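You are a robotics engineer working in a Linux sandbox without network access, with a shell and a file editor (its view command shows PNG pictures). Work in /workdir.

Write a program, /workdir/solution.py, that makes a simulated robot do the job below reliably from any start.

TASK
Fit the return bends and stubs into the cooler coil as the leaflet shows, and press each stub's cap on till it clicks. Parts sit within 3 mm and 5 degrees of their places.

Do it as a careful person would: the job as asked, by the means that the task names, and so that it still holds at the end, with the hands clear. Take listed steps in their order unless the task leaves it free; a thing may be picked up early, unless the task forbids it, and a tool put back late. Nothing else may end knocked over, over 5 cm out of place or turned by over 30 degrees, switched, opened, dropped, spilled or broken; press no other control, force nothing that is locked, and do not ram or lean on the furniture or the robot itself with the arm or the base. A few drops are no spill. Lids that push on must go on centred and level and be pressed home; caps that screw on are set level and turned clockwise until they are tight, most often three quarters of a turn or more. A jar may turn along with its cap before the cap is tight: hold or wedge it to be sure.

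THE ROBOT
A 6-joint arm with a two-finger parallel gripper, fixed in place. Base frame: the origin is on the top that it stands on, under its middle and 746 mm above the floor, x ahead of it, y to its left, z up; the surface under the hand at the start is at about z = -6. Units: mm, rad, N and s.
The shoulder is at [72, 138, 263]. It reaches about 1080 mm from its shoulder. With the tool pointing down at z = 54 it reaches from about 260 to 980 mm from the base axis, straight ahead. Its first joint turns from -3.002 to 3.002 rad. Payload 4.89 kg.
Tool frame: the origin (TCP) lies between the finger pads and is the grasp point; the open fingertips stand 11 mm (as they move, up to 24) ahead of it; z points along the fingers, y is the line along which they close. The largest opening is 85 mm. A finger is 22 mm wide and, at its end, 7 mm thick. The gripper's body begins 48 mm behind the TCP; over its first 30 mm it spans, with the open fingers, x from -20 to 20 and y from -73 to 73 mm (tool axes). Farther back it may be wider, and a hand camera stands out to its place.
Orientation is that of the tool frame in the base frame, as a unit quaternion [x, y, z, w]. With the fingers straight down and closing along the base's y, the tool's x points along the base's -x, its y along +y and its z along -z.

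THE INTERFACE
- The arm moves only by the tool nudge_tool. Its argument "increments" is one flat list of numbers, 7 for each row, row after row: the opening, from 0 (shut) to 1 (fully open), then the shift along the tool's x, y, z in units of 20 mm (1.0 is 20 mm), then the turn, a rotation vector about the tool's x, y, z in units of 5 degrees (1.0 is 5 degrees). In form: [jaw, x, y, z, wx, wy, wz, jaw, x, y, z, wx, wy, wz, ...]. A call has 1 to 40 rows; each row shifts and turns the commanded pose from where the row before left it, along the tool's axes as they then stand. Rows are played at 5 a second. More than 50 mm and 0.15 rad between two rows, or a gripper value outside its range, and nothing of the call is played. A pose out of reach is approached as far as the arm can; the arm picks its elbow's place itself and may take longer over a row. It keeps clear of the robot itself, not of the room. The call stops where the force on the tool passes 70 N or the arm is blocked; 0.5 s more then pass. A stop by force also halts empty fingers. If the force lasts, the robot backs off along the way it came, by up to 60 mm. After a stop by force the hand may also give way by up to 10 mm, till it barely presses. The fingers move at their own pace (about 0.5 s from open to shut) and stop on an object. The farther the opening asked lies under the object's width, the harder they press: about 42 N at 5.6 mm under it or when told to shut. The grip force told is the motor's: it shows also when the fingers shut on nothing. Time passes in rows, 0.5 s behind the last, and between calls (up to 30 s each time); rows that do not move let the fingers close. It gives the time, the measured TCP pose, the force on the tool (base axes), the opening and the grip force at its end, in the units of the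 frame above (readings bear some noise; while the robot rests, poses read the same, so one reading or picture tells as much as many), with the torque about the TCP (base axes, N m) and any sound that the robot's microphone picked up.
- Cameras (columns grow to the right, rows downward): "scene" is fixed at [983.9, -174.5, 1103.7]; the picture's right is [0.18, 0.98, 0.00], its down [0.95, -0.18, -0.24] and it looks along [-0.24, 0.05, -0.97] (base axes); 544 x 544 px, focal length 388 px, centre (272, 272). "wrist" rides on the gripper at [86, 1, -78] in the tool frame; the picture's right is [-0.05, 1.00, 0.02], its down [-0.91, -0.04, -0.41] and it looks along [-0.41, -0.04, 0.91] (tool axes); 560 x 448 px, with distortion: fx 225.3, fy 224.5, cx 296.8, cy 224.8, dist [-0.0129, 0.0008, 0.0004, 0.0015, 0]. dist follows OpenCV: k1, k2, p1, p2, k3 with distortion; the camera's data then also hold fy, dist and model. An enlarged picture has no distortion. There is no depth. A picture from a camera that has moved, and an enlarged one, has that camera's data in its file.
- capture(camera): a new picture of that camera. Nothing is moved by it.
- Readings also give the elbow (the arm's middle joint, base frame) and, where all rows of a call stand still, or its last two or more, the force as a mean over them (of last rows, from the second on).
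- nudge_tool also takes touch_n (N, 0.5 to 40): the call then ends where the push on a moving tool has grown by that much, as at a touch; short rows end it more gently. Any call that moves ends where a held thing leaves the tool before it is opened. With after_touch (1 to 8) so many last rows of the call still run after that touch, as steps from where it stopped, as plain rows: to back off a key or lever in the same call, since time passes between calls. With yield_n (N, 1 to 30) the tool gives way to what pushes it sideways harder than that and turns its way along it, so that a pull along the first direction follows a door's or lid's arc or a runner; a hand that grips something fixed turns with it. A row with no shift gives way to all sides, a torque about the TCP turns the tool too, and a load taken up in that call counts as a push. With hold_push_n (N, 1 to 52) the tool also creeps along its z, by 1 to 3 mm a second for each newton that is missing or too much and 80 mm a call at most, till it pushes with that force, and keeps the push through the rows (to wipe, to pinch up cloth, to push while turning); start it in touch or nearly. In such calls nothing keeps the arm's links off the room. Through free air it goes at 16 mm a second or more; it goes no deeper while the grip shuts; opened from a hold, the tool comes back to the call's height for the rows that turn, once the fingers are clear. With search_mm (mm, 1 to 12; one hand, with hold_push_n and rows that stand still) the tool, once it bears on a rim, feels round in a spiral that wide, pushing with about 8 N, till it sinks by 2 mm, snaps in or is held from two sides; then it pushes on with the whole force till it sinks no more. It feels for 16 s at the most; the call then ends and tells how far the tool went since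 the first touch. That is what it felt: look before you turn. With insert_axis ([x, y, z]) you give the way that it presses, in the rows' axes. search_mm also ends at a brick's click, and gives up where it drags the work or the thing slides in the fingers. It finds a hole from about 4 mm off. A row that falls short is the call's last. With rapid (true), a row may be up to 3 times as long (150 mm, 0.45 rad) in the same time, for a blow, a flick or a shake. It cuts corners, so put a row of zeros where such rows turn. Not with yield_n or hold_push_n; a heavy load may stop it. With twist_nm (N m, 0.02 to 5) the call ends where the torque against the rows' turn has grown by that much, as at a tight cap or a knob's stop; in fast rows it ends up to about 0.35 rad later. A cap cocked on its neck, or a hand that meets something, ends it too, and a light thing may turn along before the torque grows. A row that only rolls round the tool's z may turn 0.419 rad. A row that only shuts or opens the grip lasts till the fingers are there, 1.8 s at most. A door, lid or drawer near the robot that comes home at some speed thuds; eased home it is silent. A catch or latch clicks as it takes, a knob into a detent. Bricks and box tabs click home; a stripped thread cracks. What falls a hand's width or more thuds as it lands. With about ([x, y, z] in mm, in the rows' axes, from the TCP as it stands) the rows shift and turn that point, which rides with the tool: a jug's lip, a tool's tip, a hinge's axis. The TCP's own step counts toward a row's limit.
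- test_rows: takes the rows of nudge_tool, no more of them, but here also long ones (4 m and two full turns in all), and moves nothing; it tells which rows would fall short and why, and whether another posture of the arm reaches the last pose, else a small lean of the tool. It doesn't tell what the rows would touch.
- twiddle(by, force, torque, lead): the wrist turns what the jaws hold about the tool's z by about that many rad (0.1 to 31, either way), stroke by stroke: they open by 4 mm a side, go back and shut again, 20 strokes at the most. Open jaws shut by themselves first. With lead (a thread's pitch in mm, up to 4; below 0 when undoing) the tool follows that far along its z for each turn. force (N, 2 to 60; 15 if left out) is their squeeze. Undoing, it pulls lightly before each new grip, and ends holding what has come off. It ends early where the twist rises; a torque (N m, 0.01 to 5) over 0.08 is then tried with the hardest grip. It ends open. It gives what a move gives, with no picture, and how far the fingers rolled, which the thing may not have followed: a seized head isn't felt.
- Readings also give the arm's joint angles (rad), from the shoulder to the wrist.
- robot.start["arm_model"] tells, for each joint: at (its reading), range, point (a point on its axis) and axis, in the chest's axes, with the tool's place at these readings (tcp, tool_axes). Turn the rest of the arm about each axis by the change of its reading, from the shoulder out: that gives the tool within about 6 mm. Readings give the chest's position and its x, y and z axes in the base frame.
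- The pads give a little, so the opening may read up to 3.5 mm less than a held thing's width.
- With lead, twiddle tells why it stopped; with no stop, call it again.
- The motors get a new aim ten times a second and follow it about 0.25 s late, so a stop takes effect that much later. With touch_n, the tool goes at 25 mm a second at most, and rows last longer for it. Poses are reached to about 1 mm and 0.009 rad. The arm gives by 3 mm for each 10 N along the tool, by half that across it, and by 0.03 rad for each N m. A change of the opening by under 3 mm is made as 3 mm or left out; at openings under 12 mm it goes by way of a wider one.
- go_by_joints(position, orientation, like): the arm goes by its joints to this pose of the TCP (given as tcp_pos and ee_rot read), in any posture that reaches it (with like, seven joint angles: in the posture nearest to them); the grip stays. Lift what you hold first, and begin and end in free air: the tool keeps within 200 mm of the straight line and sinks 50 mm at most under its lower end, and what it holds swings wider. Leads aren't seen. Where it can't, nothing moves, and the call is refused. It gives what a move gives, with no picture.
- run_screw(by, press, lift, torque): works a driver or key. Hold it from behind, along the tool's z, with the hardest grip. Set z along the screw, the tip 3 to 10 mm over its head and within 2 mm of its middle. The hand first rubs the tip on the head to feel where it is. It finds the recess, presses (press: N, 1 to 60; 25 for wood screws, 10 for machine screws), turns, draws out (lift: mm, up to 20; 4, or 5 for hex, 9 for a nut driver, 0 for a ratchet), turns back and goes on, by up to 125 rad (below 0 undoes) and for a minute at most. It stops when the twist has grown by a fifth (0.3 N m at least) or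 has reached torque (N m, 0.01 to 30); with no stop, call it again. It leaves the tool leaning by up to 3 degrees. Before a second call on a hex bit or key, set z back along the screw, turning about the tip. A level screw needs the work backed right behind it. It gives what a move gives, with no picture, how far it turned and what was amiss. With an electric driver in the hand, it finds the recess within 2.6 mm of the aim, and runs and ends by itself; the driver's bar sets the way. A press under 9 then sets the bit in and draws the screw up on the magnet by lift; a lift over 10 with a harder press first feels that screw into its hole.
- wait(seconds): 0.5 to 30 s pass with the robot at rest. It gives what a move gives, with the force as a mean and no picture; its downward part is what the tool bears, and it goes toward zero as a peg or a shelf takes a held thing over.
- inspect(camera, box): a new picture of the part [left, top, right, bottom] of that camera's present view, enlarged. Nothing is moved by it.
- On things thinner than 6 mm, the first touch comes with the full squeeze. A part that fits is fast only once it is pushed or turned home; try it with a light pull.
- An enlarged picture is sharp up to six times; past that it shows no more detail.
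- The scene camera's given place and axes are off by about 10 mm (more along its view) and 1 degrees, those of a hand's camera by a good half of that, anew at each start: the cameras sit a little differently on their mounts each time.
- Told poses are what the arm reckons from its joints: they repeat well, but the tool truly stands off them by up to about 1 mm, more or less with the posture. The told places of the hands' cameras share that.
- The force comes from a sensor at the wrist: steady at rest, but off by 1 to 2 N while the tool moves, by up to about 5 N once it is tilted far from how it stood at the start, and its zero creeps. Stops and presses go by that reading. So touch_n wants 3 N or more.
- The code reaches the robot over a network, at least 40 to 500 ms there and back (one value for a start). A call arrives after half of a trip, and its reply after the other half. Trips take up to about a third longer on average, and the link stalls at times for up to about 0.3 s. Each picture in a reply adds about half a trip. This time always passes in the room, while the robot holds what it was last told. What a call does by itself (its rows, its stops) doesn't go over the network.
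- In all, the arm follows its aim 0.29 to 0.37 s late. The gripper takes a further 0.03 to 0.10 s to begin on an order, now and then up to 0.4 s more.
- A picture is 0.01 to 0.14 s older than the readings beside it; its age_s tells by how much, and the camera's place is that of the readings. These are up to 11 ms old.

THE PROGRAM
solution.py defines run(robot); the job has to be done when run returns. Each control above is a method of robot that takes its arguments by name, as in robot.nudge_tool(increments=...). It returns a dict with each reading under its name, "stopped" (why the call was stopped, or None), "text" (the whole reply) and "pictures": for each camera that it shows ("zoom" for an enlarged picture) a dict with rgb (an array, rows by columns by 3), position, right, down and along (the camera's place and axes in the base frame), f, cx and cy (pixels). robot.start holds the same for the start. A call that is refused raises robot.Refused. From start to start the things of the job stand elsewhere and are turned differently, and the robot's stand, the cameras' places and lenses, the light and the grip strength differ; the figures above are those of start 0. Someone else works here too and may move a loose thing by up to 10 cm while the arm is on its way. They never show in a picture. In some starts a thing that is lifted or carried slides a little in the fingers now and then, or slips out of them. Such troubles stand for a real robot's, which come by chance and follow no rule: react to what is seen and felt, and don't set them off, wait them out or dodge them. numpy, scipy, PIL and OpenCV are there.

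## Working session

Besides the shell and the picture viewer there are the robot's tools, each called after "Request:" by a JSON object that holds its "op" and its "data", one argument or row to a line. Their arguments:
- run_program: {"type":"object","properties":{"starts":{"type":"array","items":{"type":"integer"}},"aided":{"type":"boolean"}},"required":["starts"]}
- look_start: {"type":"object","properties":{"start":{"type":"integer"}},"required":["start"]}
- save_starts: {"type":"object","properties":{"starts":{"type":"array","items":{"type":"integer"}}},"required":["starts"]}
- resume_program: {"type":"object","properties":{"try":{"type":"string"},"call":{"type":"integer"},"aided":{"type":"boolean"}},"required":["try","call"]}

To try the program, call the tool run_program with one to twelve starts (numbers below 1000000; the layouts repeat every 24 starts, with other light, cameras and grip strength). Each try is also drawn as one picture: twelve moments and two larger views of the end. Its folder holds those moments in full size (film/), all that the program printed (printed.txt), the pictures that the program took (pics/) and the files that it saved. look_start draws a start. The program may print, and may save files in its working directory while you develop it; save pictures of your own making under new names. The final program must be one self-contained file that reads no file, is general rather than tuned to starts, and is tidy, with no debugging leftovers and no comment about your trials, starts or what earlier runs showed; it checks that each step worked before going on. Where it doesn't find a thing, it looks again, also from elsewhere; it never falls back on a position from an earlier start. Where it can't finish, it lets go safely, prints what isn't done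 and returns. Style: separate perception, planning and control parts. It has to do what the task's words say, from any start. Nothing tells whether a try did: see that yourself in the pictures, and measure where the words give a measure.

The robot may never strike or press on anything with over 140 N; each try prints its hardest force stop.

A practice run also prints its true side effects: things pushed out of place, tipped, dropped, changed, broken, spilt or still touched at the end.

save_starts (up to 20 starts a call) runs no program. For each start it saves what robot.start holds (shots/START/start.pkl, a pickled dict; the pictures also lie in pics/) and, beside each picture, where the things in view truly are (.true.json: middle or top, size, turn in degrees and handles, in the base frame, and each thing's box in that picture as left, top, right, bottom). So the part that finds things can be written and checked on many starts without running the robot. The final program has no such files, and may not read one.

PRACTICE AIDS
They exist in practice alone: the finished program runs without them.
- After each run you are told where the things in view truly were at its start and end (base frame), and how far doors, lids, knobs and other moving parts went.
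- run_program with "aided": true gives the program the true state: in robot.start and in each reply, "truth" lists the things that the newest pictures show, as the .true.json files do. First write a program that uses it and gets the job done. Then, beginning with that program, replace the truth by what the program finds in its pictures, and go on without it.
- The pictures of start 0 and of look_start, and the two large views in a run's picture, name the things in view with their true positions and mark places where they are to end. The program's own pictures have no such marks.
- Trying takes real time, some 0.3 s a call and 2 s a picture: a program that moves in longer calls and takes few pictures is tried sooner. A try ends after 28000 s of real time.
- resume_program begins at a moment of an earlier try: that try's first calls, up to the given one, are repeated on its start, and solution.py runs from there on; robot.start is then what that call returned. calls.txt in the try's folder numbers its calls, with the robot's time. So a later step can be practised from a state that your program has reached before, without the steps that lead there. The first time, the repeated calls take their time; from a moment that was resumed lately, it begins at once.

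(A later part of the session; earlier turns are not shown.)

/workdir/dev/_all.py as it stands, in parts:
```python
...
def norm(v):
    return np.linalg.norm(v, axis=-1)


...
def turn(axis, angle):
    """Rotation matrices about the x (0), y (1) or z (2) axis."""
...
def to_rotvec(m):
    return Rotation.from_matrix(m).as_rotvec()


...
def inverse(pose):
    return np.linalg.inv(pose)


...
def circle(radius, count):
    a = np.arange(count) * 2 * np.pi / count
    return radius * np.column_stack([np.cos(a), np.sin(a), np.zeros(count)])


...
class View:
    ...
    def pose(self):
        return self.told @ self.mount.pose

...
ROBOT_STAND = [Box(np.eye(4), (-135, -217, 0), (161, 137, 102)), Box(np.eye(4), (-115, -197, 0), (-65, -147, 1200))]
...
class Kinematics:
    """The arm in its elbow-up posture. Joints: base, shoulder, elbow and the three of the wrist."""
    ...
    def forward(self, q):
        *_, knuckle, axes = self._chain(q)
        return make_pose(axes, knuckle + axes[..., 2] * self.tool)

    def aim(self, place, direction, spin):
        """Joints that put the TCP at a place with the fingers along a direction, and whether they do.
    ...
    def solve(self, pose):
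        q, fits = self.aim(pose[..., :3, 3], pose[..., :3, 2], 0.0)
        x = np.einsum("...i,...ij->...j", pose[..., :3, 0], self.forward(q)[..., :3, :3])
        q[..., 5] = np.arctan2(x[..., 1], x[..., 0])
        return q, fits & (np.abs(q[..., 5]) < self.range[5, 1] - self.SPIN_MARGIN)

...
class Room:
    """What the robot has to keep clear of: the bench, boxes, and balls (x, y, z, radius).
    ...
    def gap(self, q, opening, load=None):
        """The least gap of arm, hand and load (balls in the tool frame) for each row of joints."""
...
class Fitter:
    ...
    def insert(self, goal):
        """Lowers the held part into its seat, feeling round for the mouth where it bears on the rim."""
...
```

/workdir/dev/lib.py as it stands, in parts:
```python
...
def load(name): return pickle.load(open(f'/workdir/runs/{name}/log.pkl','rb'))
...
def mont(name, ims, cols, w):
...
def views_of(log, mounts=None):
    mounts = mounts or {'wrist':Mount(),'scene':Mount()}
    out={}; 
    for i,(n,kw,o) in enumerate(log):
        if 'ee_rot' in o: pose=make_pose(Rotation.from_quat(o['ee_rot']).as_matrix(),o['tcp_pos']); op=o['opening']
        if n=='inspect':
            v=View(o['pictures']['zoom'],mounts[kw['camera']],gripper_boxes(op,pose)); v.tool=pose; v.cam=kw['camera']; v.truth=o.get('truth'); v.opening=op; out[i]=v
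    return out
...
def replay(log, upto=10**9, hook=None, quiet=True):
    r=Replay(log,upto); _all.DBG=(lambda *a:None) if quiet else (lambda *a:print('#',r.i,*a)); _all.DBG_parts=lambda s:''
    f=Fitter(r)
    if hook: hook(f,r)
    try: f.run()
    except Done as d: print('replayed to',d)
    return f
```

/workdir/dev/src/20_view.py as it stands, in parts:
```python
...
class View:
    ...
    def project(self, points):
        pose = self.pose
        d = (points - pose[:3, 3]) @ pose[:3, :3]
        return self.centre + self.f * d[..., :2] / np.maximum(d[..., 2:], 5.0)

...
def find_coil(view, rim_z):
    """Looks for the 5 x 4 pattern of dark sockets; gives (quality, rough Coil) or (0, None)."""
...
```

```bash
cd /workdir && sed -n 110,225p dev/src/20_view.py; cat > dev/t2.py <<'E'
import sys; sys.path.insert(0,'/workdir/dev')
from lib import *
log=load('011_start2'); V=views_of(log); ims=[]
for i in list(V)[:8]:
    q,c=find_coil(V[i],89); print(i,q,c and c.values)
    im=V[i].rgb.astype(np.uint8).copy()
    if c:
        for p in V[i].project(c.sockets): cv2.circle(im,tuple(p.astype(int).tolist()),3,(0,255,0),-1)
    ims.append(im)
log=load('011_start7'); V=views_of(log)
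for i in list(V)[-4:]: ims.append(V[i].rgb); print(i,V[i].eye,find_coil(V[i],89)[0])
mont('a',ims,4,350)
E
python3 dev/t2.py
```

```text
    gaps = np.concatenate([grid + 0.5, grid + 0.5j, grid + 0.5 + 0.5j])
    a, b = spots[cKDTree(plane[peaks]).query_pairs(3 * 58, output_type="ndarray")].T
    wide = np.abs(a - b) > 3 * 41
    if not wide.any():
        return 0.0, None
    steps = np.tile((b - a)[wide] / 3j, 5)
    middles = np.tile((a + b)[wide] / 2, 5) + steps * np.repeat(np.arange(-2, 3), wide.sum())
    quality = (near(middles[:, None] + steps[:, None] * grid).mean(1)
               - near(middles[:, None] + steps[:, None] * gaps).mean(1))
    middle, step = middles[quality.argmax()], steps[quality.argmax()]
    for _ in range(2):
        offsets = np.abs((middle + step * grid)[:, None] - spots)
        hit = offsets.min(1) < 10
        if hit.sum() < 10:
            return 0.0, None
        middle, step = np.linalg.lstsq(np.column_stack([np.ones(hit.sum()), grid[hit]]),
                                       spots[offsets.argmin(1)[hit]], rcond=None)[0]
    coil = Coil(middle.real, middle.imag, rim_z, np.angle(step), abs(step))
    rings = coil.sockets[[Coil.INLET, Coil.OUTLET, -1 - Coil.INLET, -1 - Coil.OUTLET], None] + circle(13, 24) - 18 * UP
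    redness = view.sample(view.log_channel(0) - view.log_channel(2), rings).mean(1)
    if redness @ [1, -1, -1, 1] < 0:
        coil = Coil(middle.real, middle.imag, rim_z, np.angle(-step), abs(step))
    return float(quality.max()), coil


def peak_of(response):
    """Sub-cell place of a map's highest value, from the map's middle."""
    i, j = np.add(np.unravel_index(response[1:-1, 1:-1].argmax(), np.subtract(response.shape, 2)), 1)
    lines = response[i - 1:i + 2, j], response[i, j - 1:j + 2]
    fine = [np.clip((a - c) / min(2 * (a + c - 2 * b), -1e-9), -1, 1) for a, b, c in lines]
    return np.array([i, j]) + fine - np.subtract(response.shape, 1) / 2


def rim_responses(view, middles, radius, reach, blur, cell):
    """For each level rim, how well a dark mouth in a bright edge fits at each shift."""
    ring = np.arange(-int((radius + 3 * blur) / cell), int((radius + 3 * blur) / cell) + 1) * cell
    off = np.hypot(*np.meshgrid(ring, ring)) - radius
    template = (off * np.exp(-off ** 2 / (2 * blur ** 2)) / (off + radius + 0.01)).astype(np.float32)
    template /= np.abs(template).sum() / 2
    count = len(ring) // 2 + int(reach / cell)
    span = np.arange(-count, count + 1) * cell
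    red = view.log_channel(0)
    responses = []
    for middle in middles:
        patch = view.sample(red, middle + level_grid(span, span, 0), float(red.mean()))
        patch = np.minimum(patch, np.percentile(patch, 60)).astype(np.float32)
        responses.append(cv2.matchTemplate(patch, template, cv2.TM_CCORR))
    return np.array(responses)


def find_rims(view, coil, reach, together=False):
    """Pixels of the socket rims' middles near where they are expected, and which of them are clear."""
    cell, blur = (0.6, 1.3) if together else (0.25, 0.45)
    responses = rim_responses(view, coil.sockets, Coil.MOUTH_RADIUS * coil.scale, reach, blur, cell)
    if together:
        responses[:] = responses.mean(0)
    shifts = np.array([[*peak_of(r) * cell, 0] for r in responses])
    pixels = view.project(coil.sockets + shifts)
    strength = responses.max((1, 2))
    clear = view.contains(pixels, 20) & (together | (strength > max(0.08, 0.45 * np.median(strength))))
    return pixels, clear


def rim_errors(view, coil, rims):
    pixels, clear = rims
    return ((view.project(coil.sockets) - pixels) * view.pixel_size(coil.sockets)[:, None])[clear].ravel()


def fit_coil_and_mount(views, coil):
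    """Fits the coil and the hand camera's mount to the rims in all views; gives both and the misfit."""
    values = np.concatenate([coil.values, views[0].mount.error])
    for reach, together in ((20, True), (8, True), (4, False), (1.5, False)):
        start = values.copy()
        rims = [find_rims(v.with_mount(Mount(values[5:])), Coil(*values[:5]), reach, together) for v in views]

        def errors(x):
            mount, guess = Mount(x[5:]), Coil(*x[:5])
            return np.concatenate([rim_errors(v.with_mount(mount), guess, r) for v, r in zip(views, rims)])

        def with_prior(x):
            trust = 10.0 if together else 1.0
            return np.concatenate([errors(x), trust * x[5:] * np.repeat([0.03, 0.1], 3), 0.01 * (x - start)[:5]])

        values = least_squares(with_prior, values, loss="soft_l1", f_scale=1.0 if together else 0.25).x
    seen = sum(r[1].sum() for r in rims)
    misfit = np.percentile(np.abs(errors(values)), 80) if seen > 10 * len(views) else np.inf
    return Coil(*values[:5]), values[5:], misfit


def fit_mount(view, seen, coil):
    """The mount error that brings a coil as seen in a view onto the true one."""
    pixels = view.project(seen.sockets)

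    def errors(x):
        return np.concatenate([rim_errors(view.with_mount(Mount(x)), coil, (pixels, slice(None))),
                               x * np.repeat([0.05, 0.2], 3)])

    return least_squares(errors, view.mount.error).x


def colour_cast(view, coil):
    """The camera's colour cast, from the grey plate between the sockets."""
    grid = coil.sockets.reshape(Coil.ROWS, Coil.COLUMNS, 3) - Coil.SOCKET_HEIGHT * UP
    colours = view.log_colours()
    samples = np.stack([view.sample(colours[..., k], (grid[1:, 1:] + grid[:-1, :-1]) / 2) for k in range(3)], -1)
    return np.median(samples - samples[..., 1:2], (0, 1))


# ---------------------------------------------------------------- the leaflet

NEIGHBOURS = np.array([pair for pair in itertools.combinations(range(len(Coil.GRID)), 2)
                       if norm(np.subtract(*Coil.GRID[list(pair)])) < 1.5 and not {Coil.INLET, Coil.OUTLET} & set(pair)])


def find_discs(view, colour, middle, reach):
    """Pixels of the clearest spots of a colour that have the size of the plan's IN and OUT marks."""
2 0.7865447998046875 [ 651.89 -272.73   89.      0.72   52.47]
5 0.9032280445098877 [ 694.6  -304.65   89.      0.71   50.93]
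8 0.8741924166679382 [ 668.8  -289.65   89.      0.72   49.32]
11 0.8415560126304626 [ 684.85 -306.15   89.      0.72   51.  ]
14 0.8812591433525085 [ 696.55 -300.6    89.      0.72   50.73]
17 0.8914616703987122 [ 699.25 -286.8    89.      0.72   48.97]
20 0.904509425163269 [ 704.35 -278.7    89.      0.71   48.87]
23 0.8853749632835388 [ 703.45 -270.45   89.      0.72   48.81]
59 [572.9 375.2 491.5] 0.25648733973503113
62 [572.9 375.2 491.5] 0.0
65 [570.  375.4 491.3] 0.0
68 [570.  375.4 491.3] 0.0
```

View /workdir/v/a.png

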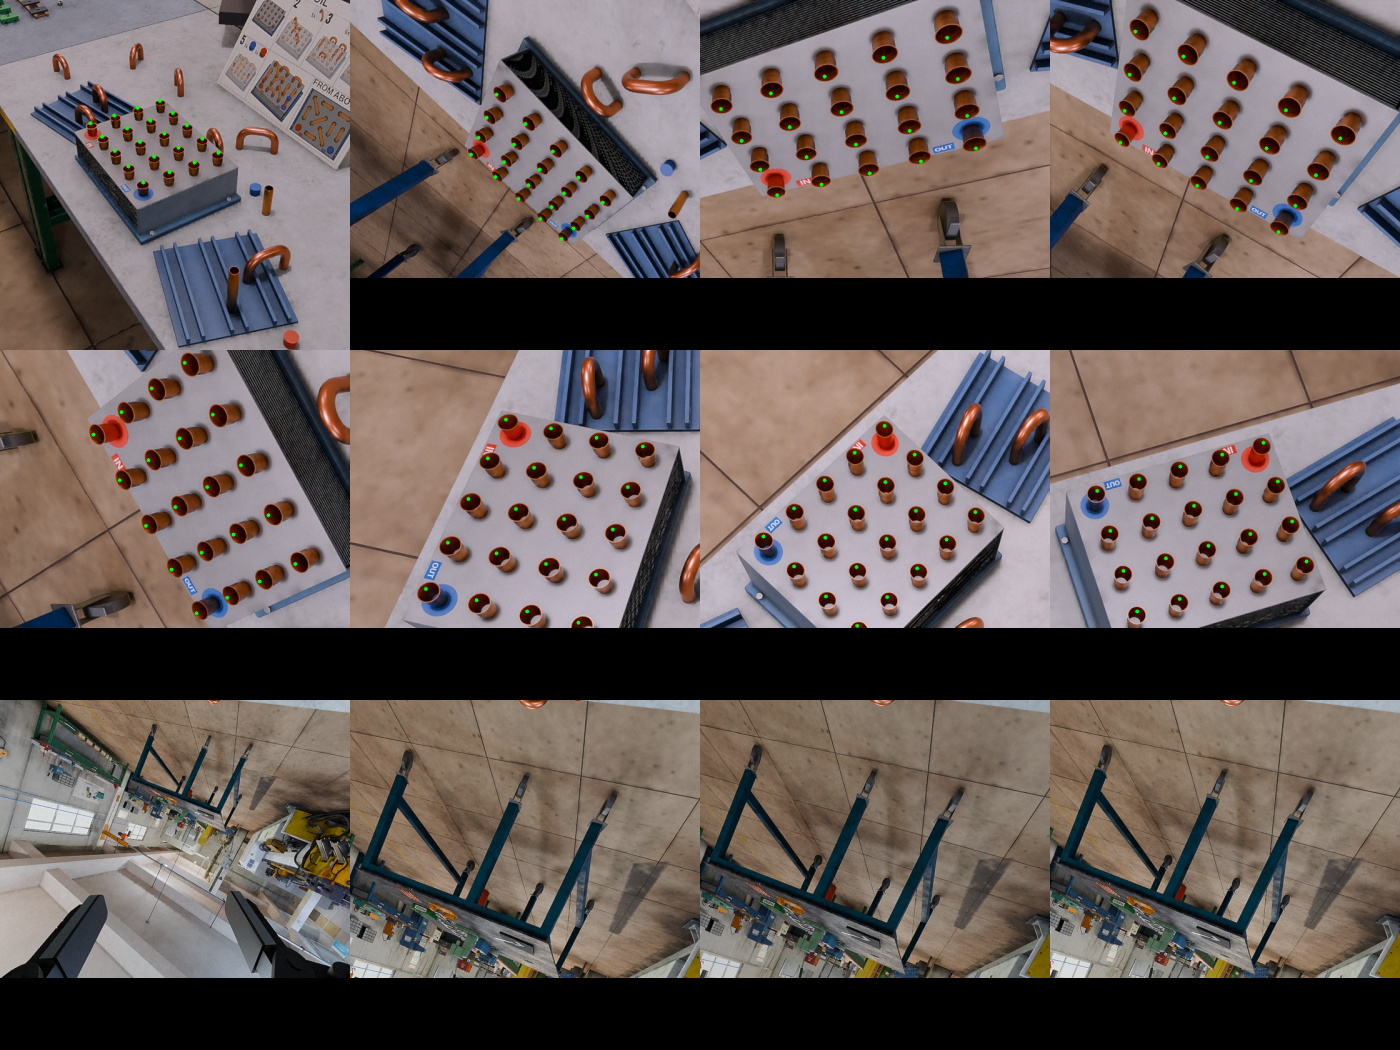

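```bash
cd /workdir && cat > dev/t2.py <<'E'
import sys; sys.path.insert(0,'/workdir/dev')
from lib import *
log=load('011_start7')
def hook(f,r):
    p=f.arm.play
    def play(poses,**o):
        q=f.arm.kinematics.solve(np.array(poses))[0]
        ok=p(poses,**o)
        if 40<r.i<58 and len(poses)>1:
            print(r.i,len(poses),'want',q[-1],'got',f.arm.joints,norm(f.arm.pose[:3,3]-f.arm.aim[:3,3]).round(), [l[:200] for l in log[r.i][2]['text'].splitlines()[13:]])
            if norm(q[-1]-f.arm.joints)>0.1 and not hasattr(f,'x'): f.x=1; print(np.column_stack([q,np.array(poses)[:,:3,3]])[::2])
        return ok
    f.arm.play=play
f=replay(log,hook=hook)
E
python3 dev/t2.py
```

```text
42 18 want [ 0.8  -0.29  1.92  1.16  1.83  0.5 ] got [ 0.8  -0.29  1.92  1.15  1.83  0.51] 1.0 []
45 18 want [-0.11 -0.21  2.18  1.37  1.76 -2.06] got [ 0.76 -0.3   1.93  1.15  1.82  0.38] 223.0 []
[[  0.73  -0.32   1.93   1.16   1.82   0.31 192.76 218.19 394.27]
 [  0.58  -0.36   1.96   1.15   1.8   -0.09 208.76 192.48 394.27]
 [  0.44  -0.37   1.96   1.14   1.78  -0.44 224.81 171.05 394.27]
 [  0.32  -0.37   1.96   1.12   1.76  -0.76 241.39 153.35 394.27]
 [  0.21  -0.36   1.95   1.11   1.75  -1.07 256.5  133.45 394.27]
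 [  0.1   -0.34   1.94   1.08   1.75  -1.39 269.53 111.87 394.27]
 [ -0.01  -0.31   1.93   1.06   1.75  -1.71 280.08  89.37 394.27]
 [ -0.1   -0.29   1.92   1.04   1.75  -2.02 287.97  66.71 394.27]
 [ -0.11  -0.24   2.12   1.27   1.76  -2.06 288.77  63.91 306.2 ]]
48 27 want [0.75 0.21 1.79 2.29 1.66 0.31] got [0.61 0.88 0.3  0.06 2.65 2.3 ] 364.0 []
51 32 want [0.96 0.3  1.69 1.95 2.01 2.18] got [0.61 0.9  0.25 0.02 2.65 2.32] 415.0 []
54 32 want [ 0.35 -0.17  2.09  1.71  1.45  2.31] got [0.61 0.9  0.25 0.02 2.65 2.33] 390.0 []
57 33 want [ 1.19 -0.03  1.92  1.69  1.85  2.39] got [0.61 0.9  0.25 0.02 2.65 2.33] 536.0 []
Given up: the coil's sockets can't be measured.Traceback (most recent call last):
  File "/workdir/dev/t2.py", line 14, in <module>
    f=replay(log,hook=hook)
  File "/workdir/dev/lib.py", line 56, in replay
    try: f.run()
         ~~~~~^^
  File "/workdir/dev/_all.py", line 2145, in run
    stage()
    ~~~~~^^
  File "/workdir/dev/_all.py", line 2132, in fit_parts
    *tubes, caps = self.steps
    ^^^^^^^^^^^^
ValueError: not enough values to unpack (expected at least 1, got 0)
```

```bash
cd /workdir && python3 - <<'E'
import pickle
log=pickle.load(open('runs/011_start7/log.pkl','rb'))
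for i in (45,48): print(log[i][2]['text'].splitlines()[:2],log[i][2]['text'].splitlines()[7:], log[i][2]['stopped'])
import glob,collections,re
c=collections.Counter()
for f in ('010_start0','011_start1','011_start2','011_start3','011_start7'):
    for n,kw,o in pickle.load(open(f'runs/{f}/log.pkl','rb')):
        for k in o: c[re.sub(r'\d+','N',k)]+=1
print(c)
E
```

```text
['time: 72.6', 'tcp_pos: [189.6, 223.0, 394.2]'] ['joint angles: [0.756, -0.305, 0.0, 1.927, 1.154, 1.822, 0.38]', 'elbow: [-37.9, -82.9, 668.0]', "out of reach, approached as far as the arm can: row 1 (row 1: the arm would meet the robot's body; short by 6.0 mm and 0.052 rad)", "joints allow a turn about the tool's z of: [2.618, -3.316]", 'chest position: [0.0, 0.0, 263.0]', 'chest axes: [[1.0, 0.0, 0.0], [0.0, 1.0, 0.0], [0.0, 0.0, 1.0]]'] None
['time: 80.0', 'tcp_pos: [623.8, 295.6, 542.9]'] ['joint angles: [0.609, 0.88, 0.0, 0.304, 0.059, 2.655, 2.3]', 'elbow: [325.0, 193.2, 534.0]', "out of reach, approached as far as the arm can: row 24 (row 24: the arm would meet the robot's body; short by 9.0 mm and 0.017 rad)", "joints allow a turn about the tool's z of: [0.698, 0.0]", 'chest position: [0.0, 0.0, 263.0]', 'chest axes: [[1.0, -0.0001, 0.0], [0.0001, 1.0, 0.0], [0.0, 0.0, 1.0]]'] None
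Counter({'stopped': 3670, 'text': 3670, 'truth': 3670, 'pictures': 3670, 'time': 2775, 'tcp_pos': 2775, 'ee_rot': 2775, 'contact_force': 2775, 'wrist_torque': 2775, 'opening': 2775, 'gripper_force': 2775, 'joint angles': 2775, 'elbow': 2775, 'chest position': 2775, 'chest axes': 2775, "joints allow a turn about the tool's z of": 2770, 'N.N times; it has an f, cx and cy of its own': 895, 'mean force': 671, 'stopped in row N': 162, 'heard': 9, 'out of reach, approached as far as the arm can': 8, 'arm_model': 5})
```

```bash
cd /workdir && cat dev/src/*.py > solution.py && cat >> solution.py <<'E'

def run(robot):
    import pickle
    arm=Arm(robot); k=arm.kinematics; rng=np.random.default_rng(0); out=[]
    room=Room(k,-1000,ROBOT_STAND)
    while len(out)<500:
        a=rng.uniform(-1.6,2.0); r=rng.uniform(180,480) if rng.random()<0.7 else rng.uniform(400,1000)
        place=k.shoulder*[1,1,0]+[r*np.cos(a),r*np.sin(a),rng.uniform(10,550)]
        d=turn(2,rng.uniform(0,7))@turn(0,rng.uniform(0,1.1))@-UP
        q,fits=k.aim(place,d,rng.uniform(-2.9,2.9))
        if not fits: continue
        path=np.linspace(arm.joints,q,41); P=k.forward(path); P[0]=arm.aim
        steps=inverse(P[:-1])@P[1:]
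        rows=np.column_stack([np.full(40,0.35),steps[:,:3,3]/20,to_rotvec(steps[:,:3,:3])/np.radians(5)])
        try: t=robot.test_rows(increments=rows.round(5).ravel().tolist())['text']
        except robot.Refused as e: t='refused '+str(e)
        out.append((path,t))
    pickle.dump((out,robot.start),open('probe.pkl','wb'))
E
```

```text
(no output)
```

Request:
{"op": "run_program", "data": {
  "starts": [7],
  "aided": true
}}

```text
start 7: the program ran to its end; ended at 154 s after 500 calls; force stops 0; side effects: none; picture: runs/015_start7/film.png
truly, at the start (base frame, mm): long return bend middle [484.0, 39.0, 17.0], turned 43.0 degrees; short return bend middle [222.0, -322.0, 17.0], turned -63.0 degrees; short return bend middle [198.0, -177.0, 17.0], turned 147.0 degrees; short return bend middle [668.0, -179.0, 17.0], turned 17.0 degrees; long return bend middle [988.0, 194.0, 17.0], turned -76.0 degrees; short return bend middle [344.0, -75.0, 17.0], turned 60.0 degrees; short return bend middle [401.0, 22.0, 17.0], turned 124.0 degrees; short return bend middle [320.0, -35.0, 17.0], turned 50.0 degrees; long return bend middle [571.0, 141.0, 17.0], turned 166.0 degrees; short copper stub middle [870.0, 326.0, 20.0], turned -44.0 degrees; long copper stub middle [864.0, 113.0, 39.0], turned -161.0 degrees; red stub cap middle [636.0, 182.0, -1.0], turned 132.0 degrees; blue stub cap middle [502.0, 101.0, -1.0], turned -64.0 degrees; coil leaflet middle [343.0, 213.0, 129.0], turned 49.0 degrees; bend rack middle [789.0, 127.0, 0.0], turned 6.0 degrees
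truly, at the end (base frame, mm): long return bend middle [484.0, 39.0, 17.0], turned 43.0 degrees; short return bend middle [222.0, -322.0, 17.0], turned -63.0 degrees; short return bend middle [198.0, -177.0, 17.0], turned 147.0 degrees; short return bend middle [668.0, -179.0, 17.0], turned 17.0 degrees; long return bend middle [988.0, 194.0, 17.0], turned -76.0 degrees; short return bend middle [344.0, -75.0, 17.0], turned 60.0 degrees; short return bend middle [401.0, 22.0, 17.0], turned 124.0 degrees; short return bend middle [320.0, -35.0, 17.0], turned 50.0 degrees; long return bend middle [571.0, 141.0, 17.0], turned 166.0 degrees; short copper stub middle [870.0, 326.0, 20.0], turned -44.0 degrees; long copper stub middle [864.0, 113.0, 39.0], turned -161.0 degrees; red stub cap middle [636.0, 182.0, -1.0], turned 132.0 degrees; blue stub cap middle [502.0, 101.0, -1.0], turned -64.0 degrees; coil leaflet middle [343.0, 213.0, 129.0], turned 49.0 degrees; bend rack middle [789.0, 127.0, 0.0], turned 6.0 degrees
```

```bash
cd /workdir && cat > dev/t2.py <<'E'
import sys,re; sys.path.insert(0,'/workdir/dev')
from lib import *
out,start=pickle.load(open(glob.glob('/workdir/runs/*/probe.pkl')[0],'rb'))
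k=Kinematics(start); room=Room(k,-1000,ROBOT_STAND)
import collections
c=collections.Counter(re.sub(r'[-\d.]+(, [-\d.]+)*','N',t)[:140] for p,t in out)
if len(sys.argv)<2:
  for t,n in c.most_common(6): print(n,t)
res=[]
for path,t in out:
    m=re.search(r'row (\d+): ([^;)]*)',t)
    if m:
        i=int(m.group(1)); res.append((room.gap(path[i:i+1],30.)[0],path[i],k.forward(path[i])[:3,3],m.group(2)))
res.sort(key=lambda r:-r[0]); print(len(res))
for r in res[:int(sys.argv[1]) if len(sys.argv)>1 else 30]: print('%.0f'%r[0],r[1],r[2].astype(int),r[3][-22:])
E
python3 dev/t2.py
```

```text
466 every row is in reach
28 would fall short: row N (row N: the arm would meet the robot's body; short by N mm and N rad; no clear posture reaches the last pose from he
6 would fall short: row N (row N: the arm would meet the robot's body; short by N mm and N rad; another posture of the arm reaches the last po
34
21 [-1.9  -0.01  2.31  2.32  1.52  0.29] [  70 -422  189]  meet the robot's body
16 [-1.02  0.89  2.6   4.24  2.31  0.36] [ 241 -349  100]  meet the robot's body
16 [-1.92  0.07  2.38  2.36  1.38 -0.54] [ 109 -395  138]  meet the robot's body
12 [-1.94 -0.16  1.99  1.84  1.09  1.69] [ 138 -474  368]  meet the robot's body
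12 [ 1.49 -0.2   1.94  1.83  1.77  1.22] [ 11 427 386]  meet the robot's body
12 [ 0.7  -0.34  2.07  1.3   1.91  0.64] [209 193 351]  meet the robot's body
12 [ 1.43 -0.22  1.6   1.52  1.5   2.55] [-30 441 525]  meet the robot's body
12 [ 1.39 -0.23  1.91  1.67  1.53 -1.15] [-12 408 388]  meet the robot's body
11 [ 0.8  -0.31  2.02  1.74  1.34  0.92] [179 393 382]  meet the robot's body
11 [ 1.01 -0.29  2.3   2.2   1.58 -1.7 ] [146 388 281]  meet the robot's body
10 [ 0.61 -0.39  2.14  1.89  1.74 -0.14] [300 281 367]  meet the robot's body
9 [ 1.46 -0.22  2.33  1.74  1.89 -2.13] [ 29 261 226]  meet the robot's body
9 [ 0.92 -0.3   1.81  1.5   0.97  1.43] [ 64 454 493]  meet the robot's body
9 [ 1.43 -0.22  1.87  1.75  1.58 -0.92] [-13 434 418]  meet the robot's body
8 [ 1.83 -0.1   1.84  1.3   2.34 -1.92] [ -1 358 418]  meet the robot's body
8 [ 0.85 -0.31  1.62  1.16  1.51  1.81] [155 332 513]  meet the robot's body
8 [ 0.92 -0.3   1.81  1.05  1.75 -1.01] [139 254 435]  meet the robot's body
6 [ 0.59 -0.42  2.35  1.37  1.5   2.  ] [ 98 208 254]  meet the robot's body
6 [-1.61  0.13  2.48  2.2   1.93  2.19] [  99 -256   99]  meet the robot's body
4 [ 1.35 -0.25  2.18  1.85  1.85 -1.08] [ 68 349 299]  meet the robot's body
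4 [ 1.28 -0.27  2.04  1.4   1.77  1.8 ] [ 55 291 336]  meet the robot's body
4 [ 1.29 -0.27  2.07  2.52  2.17 -1.38] [195 456 499]  meet the robot's body
2 [ 0.58 -0.45  2.21  1.83  0.81 -2.05] [156 422 405]  meet the robot's body
2 [ 1.18 -0.29  2.05  1.83  2.24  1.14] [218 342 415]  meet the robot's body
2 [ 1.22 -0.29  1.85  1.33  1.91 -1.05] [116 316 429]  meet the robot's body
-8 [-1.89 -0.41  1.96  0.96  0.94  0.8 ] [ 260 -274  441]  meet the robot's body
-9 [-2.03  0.25  2.03  1.56  1.5  -0.51] [  54 -351  173]  meet the robot's body
-9 [-1.07  0.44  2.35  1.99  2.13  0.86] [ 181 -208   66]  meet the robot's body
-10 [-1.94  0.5   2.52  3.1   1.38  1.55] [  96 -410   18]  meet the robot's body
-10 [-1.91 -0.41  1.96  1.41  1.05  2.26] [ 205 -359  442]  meet the robot's body
```

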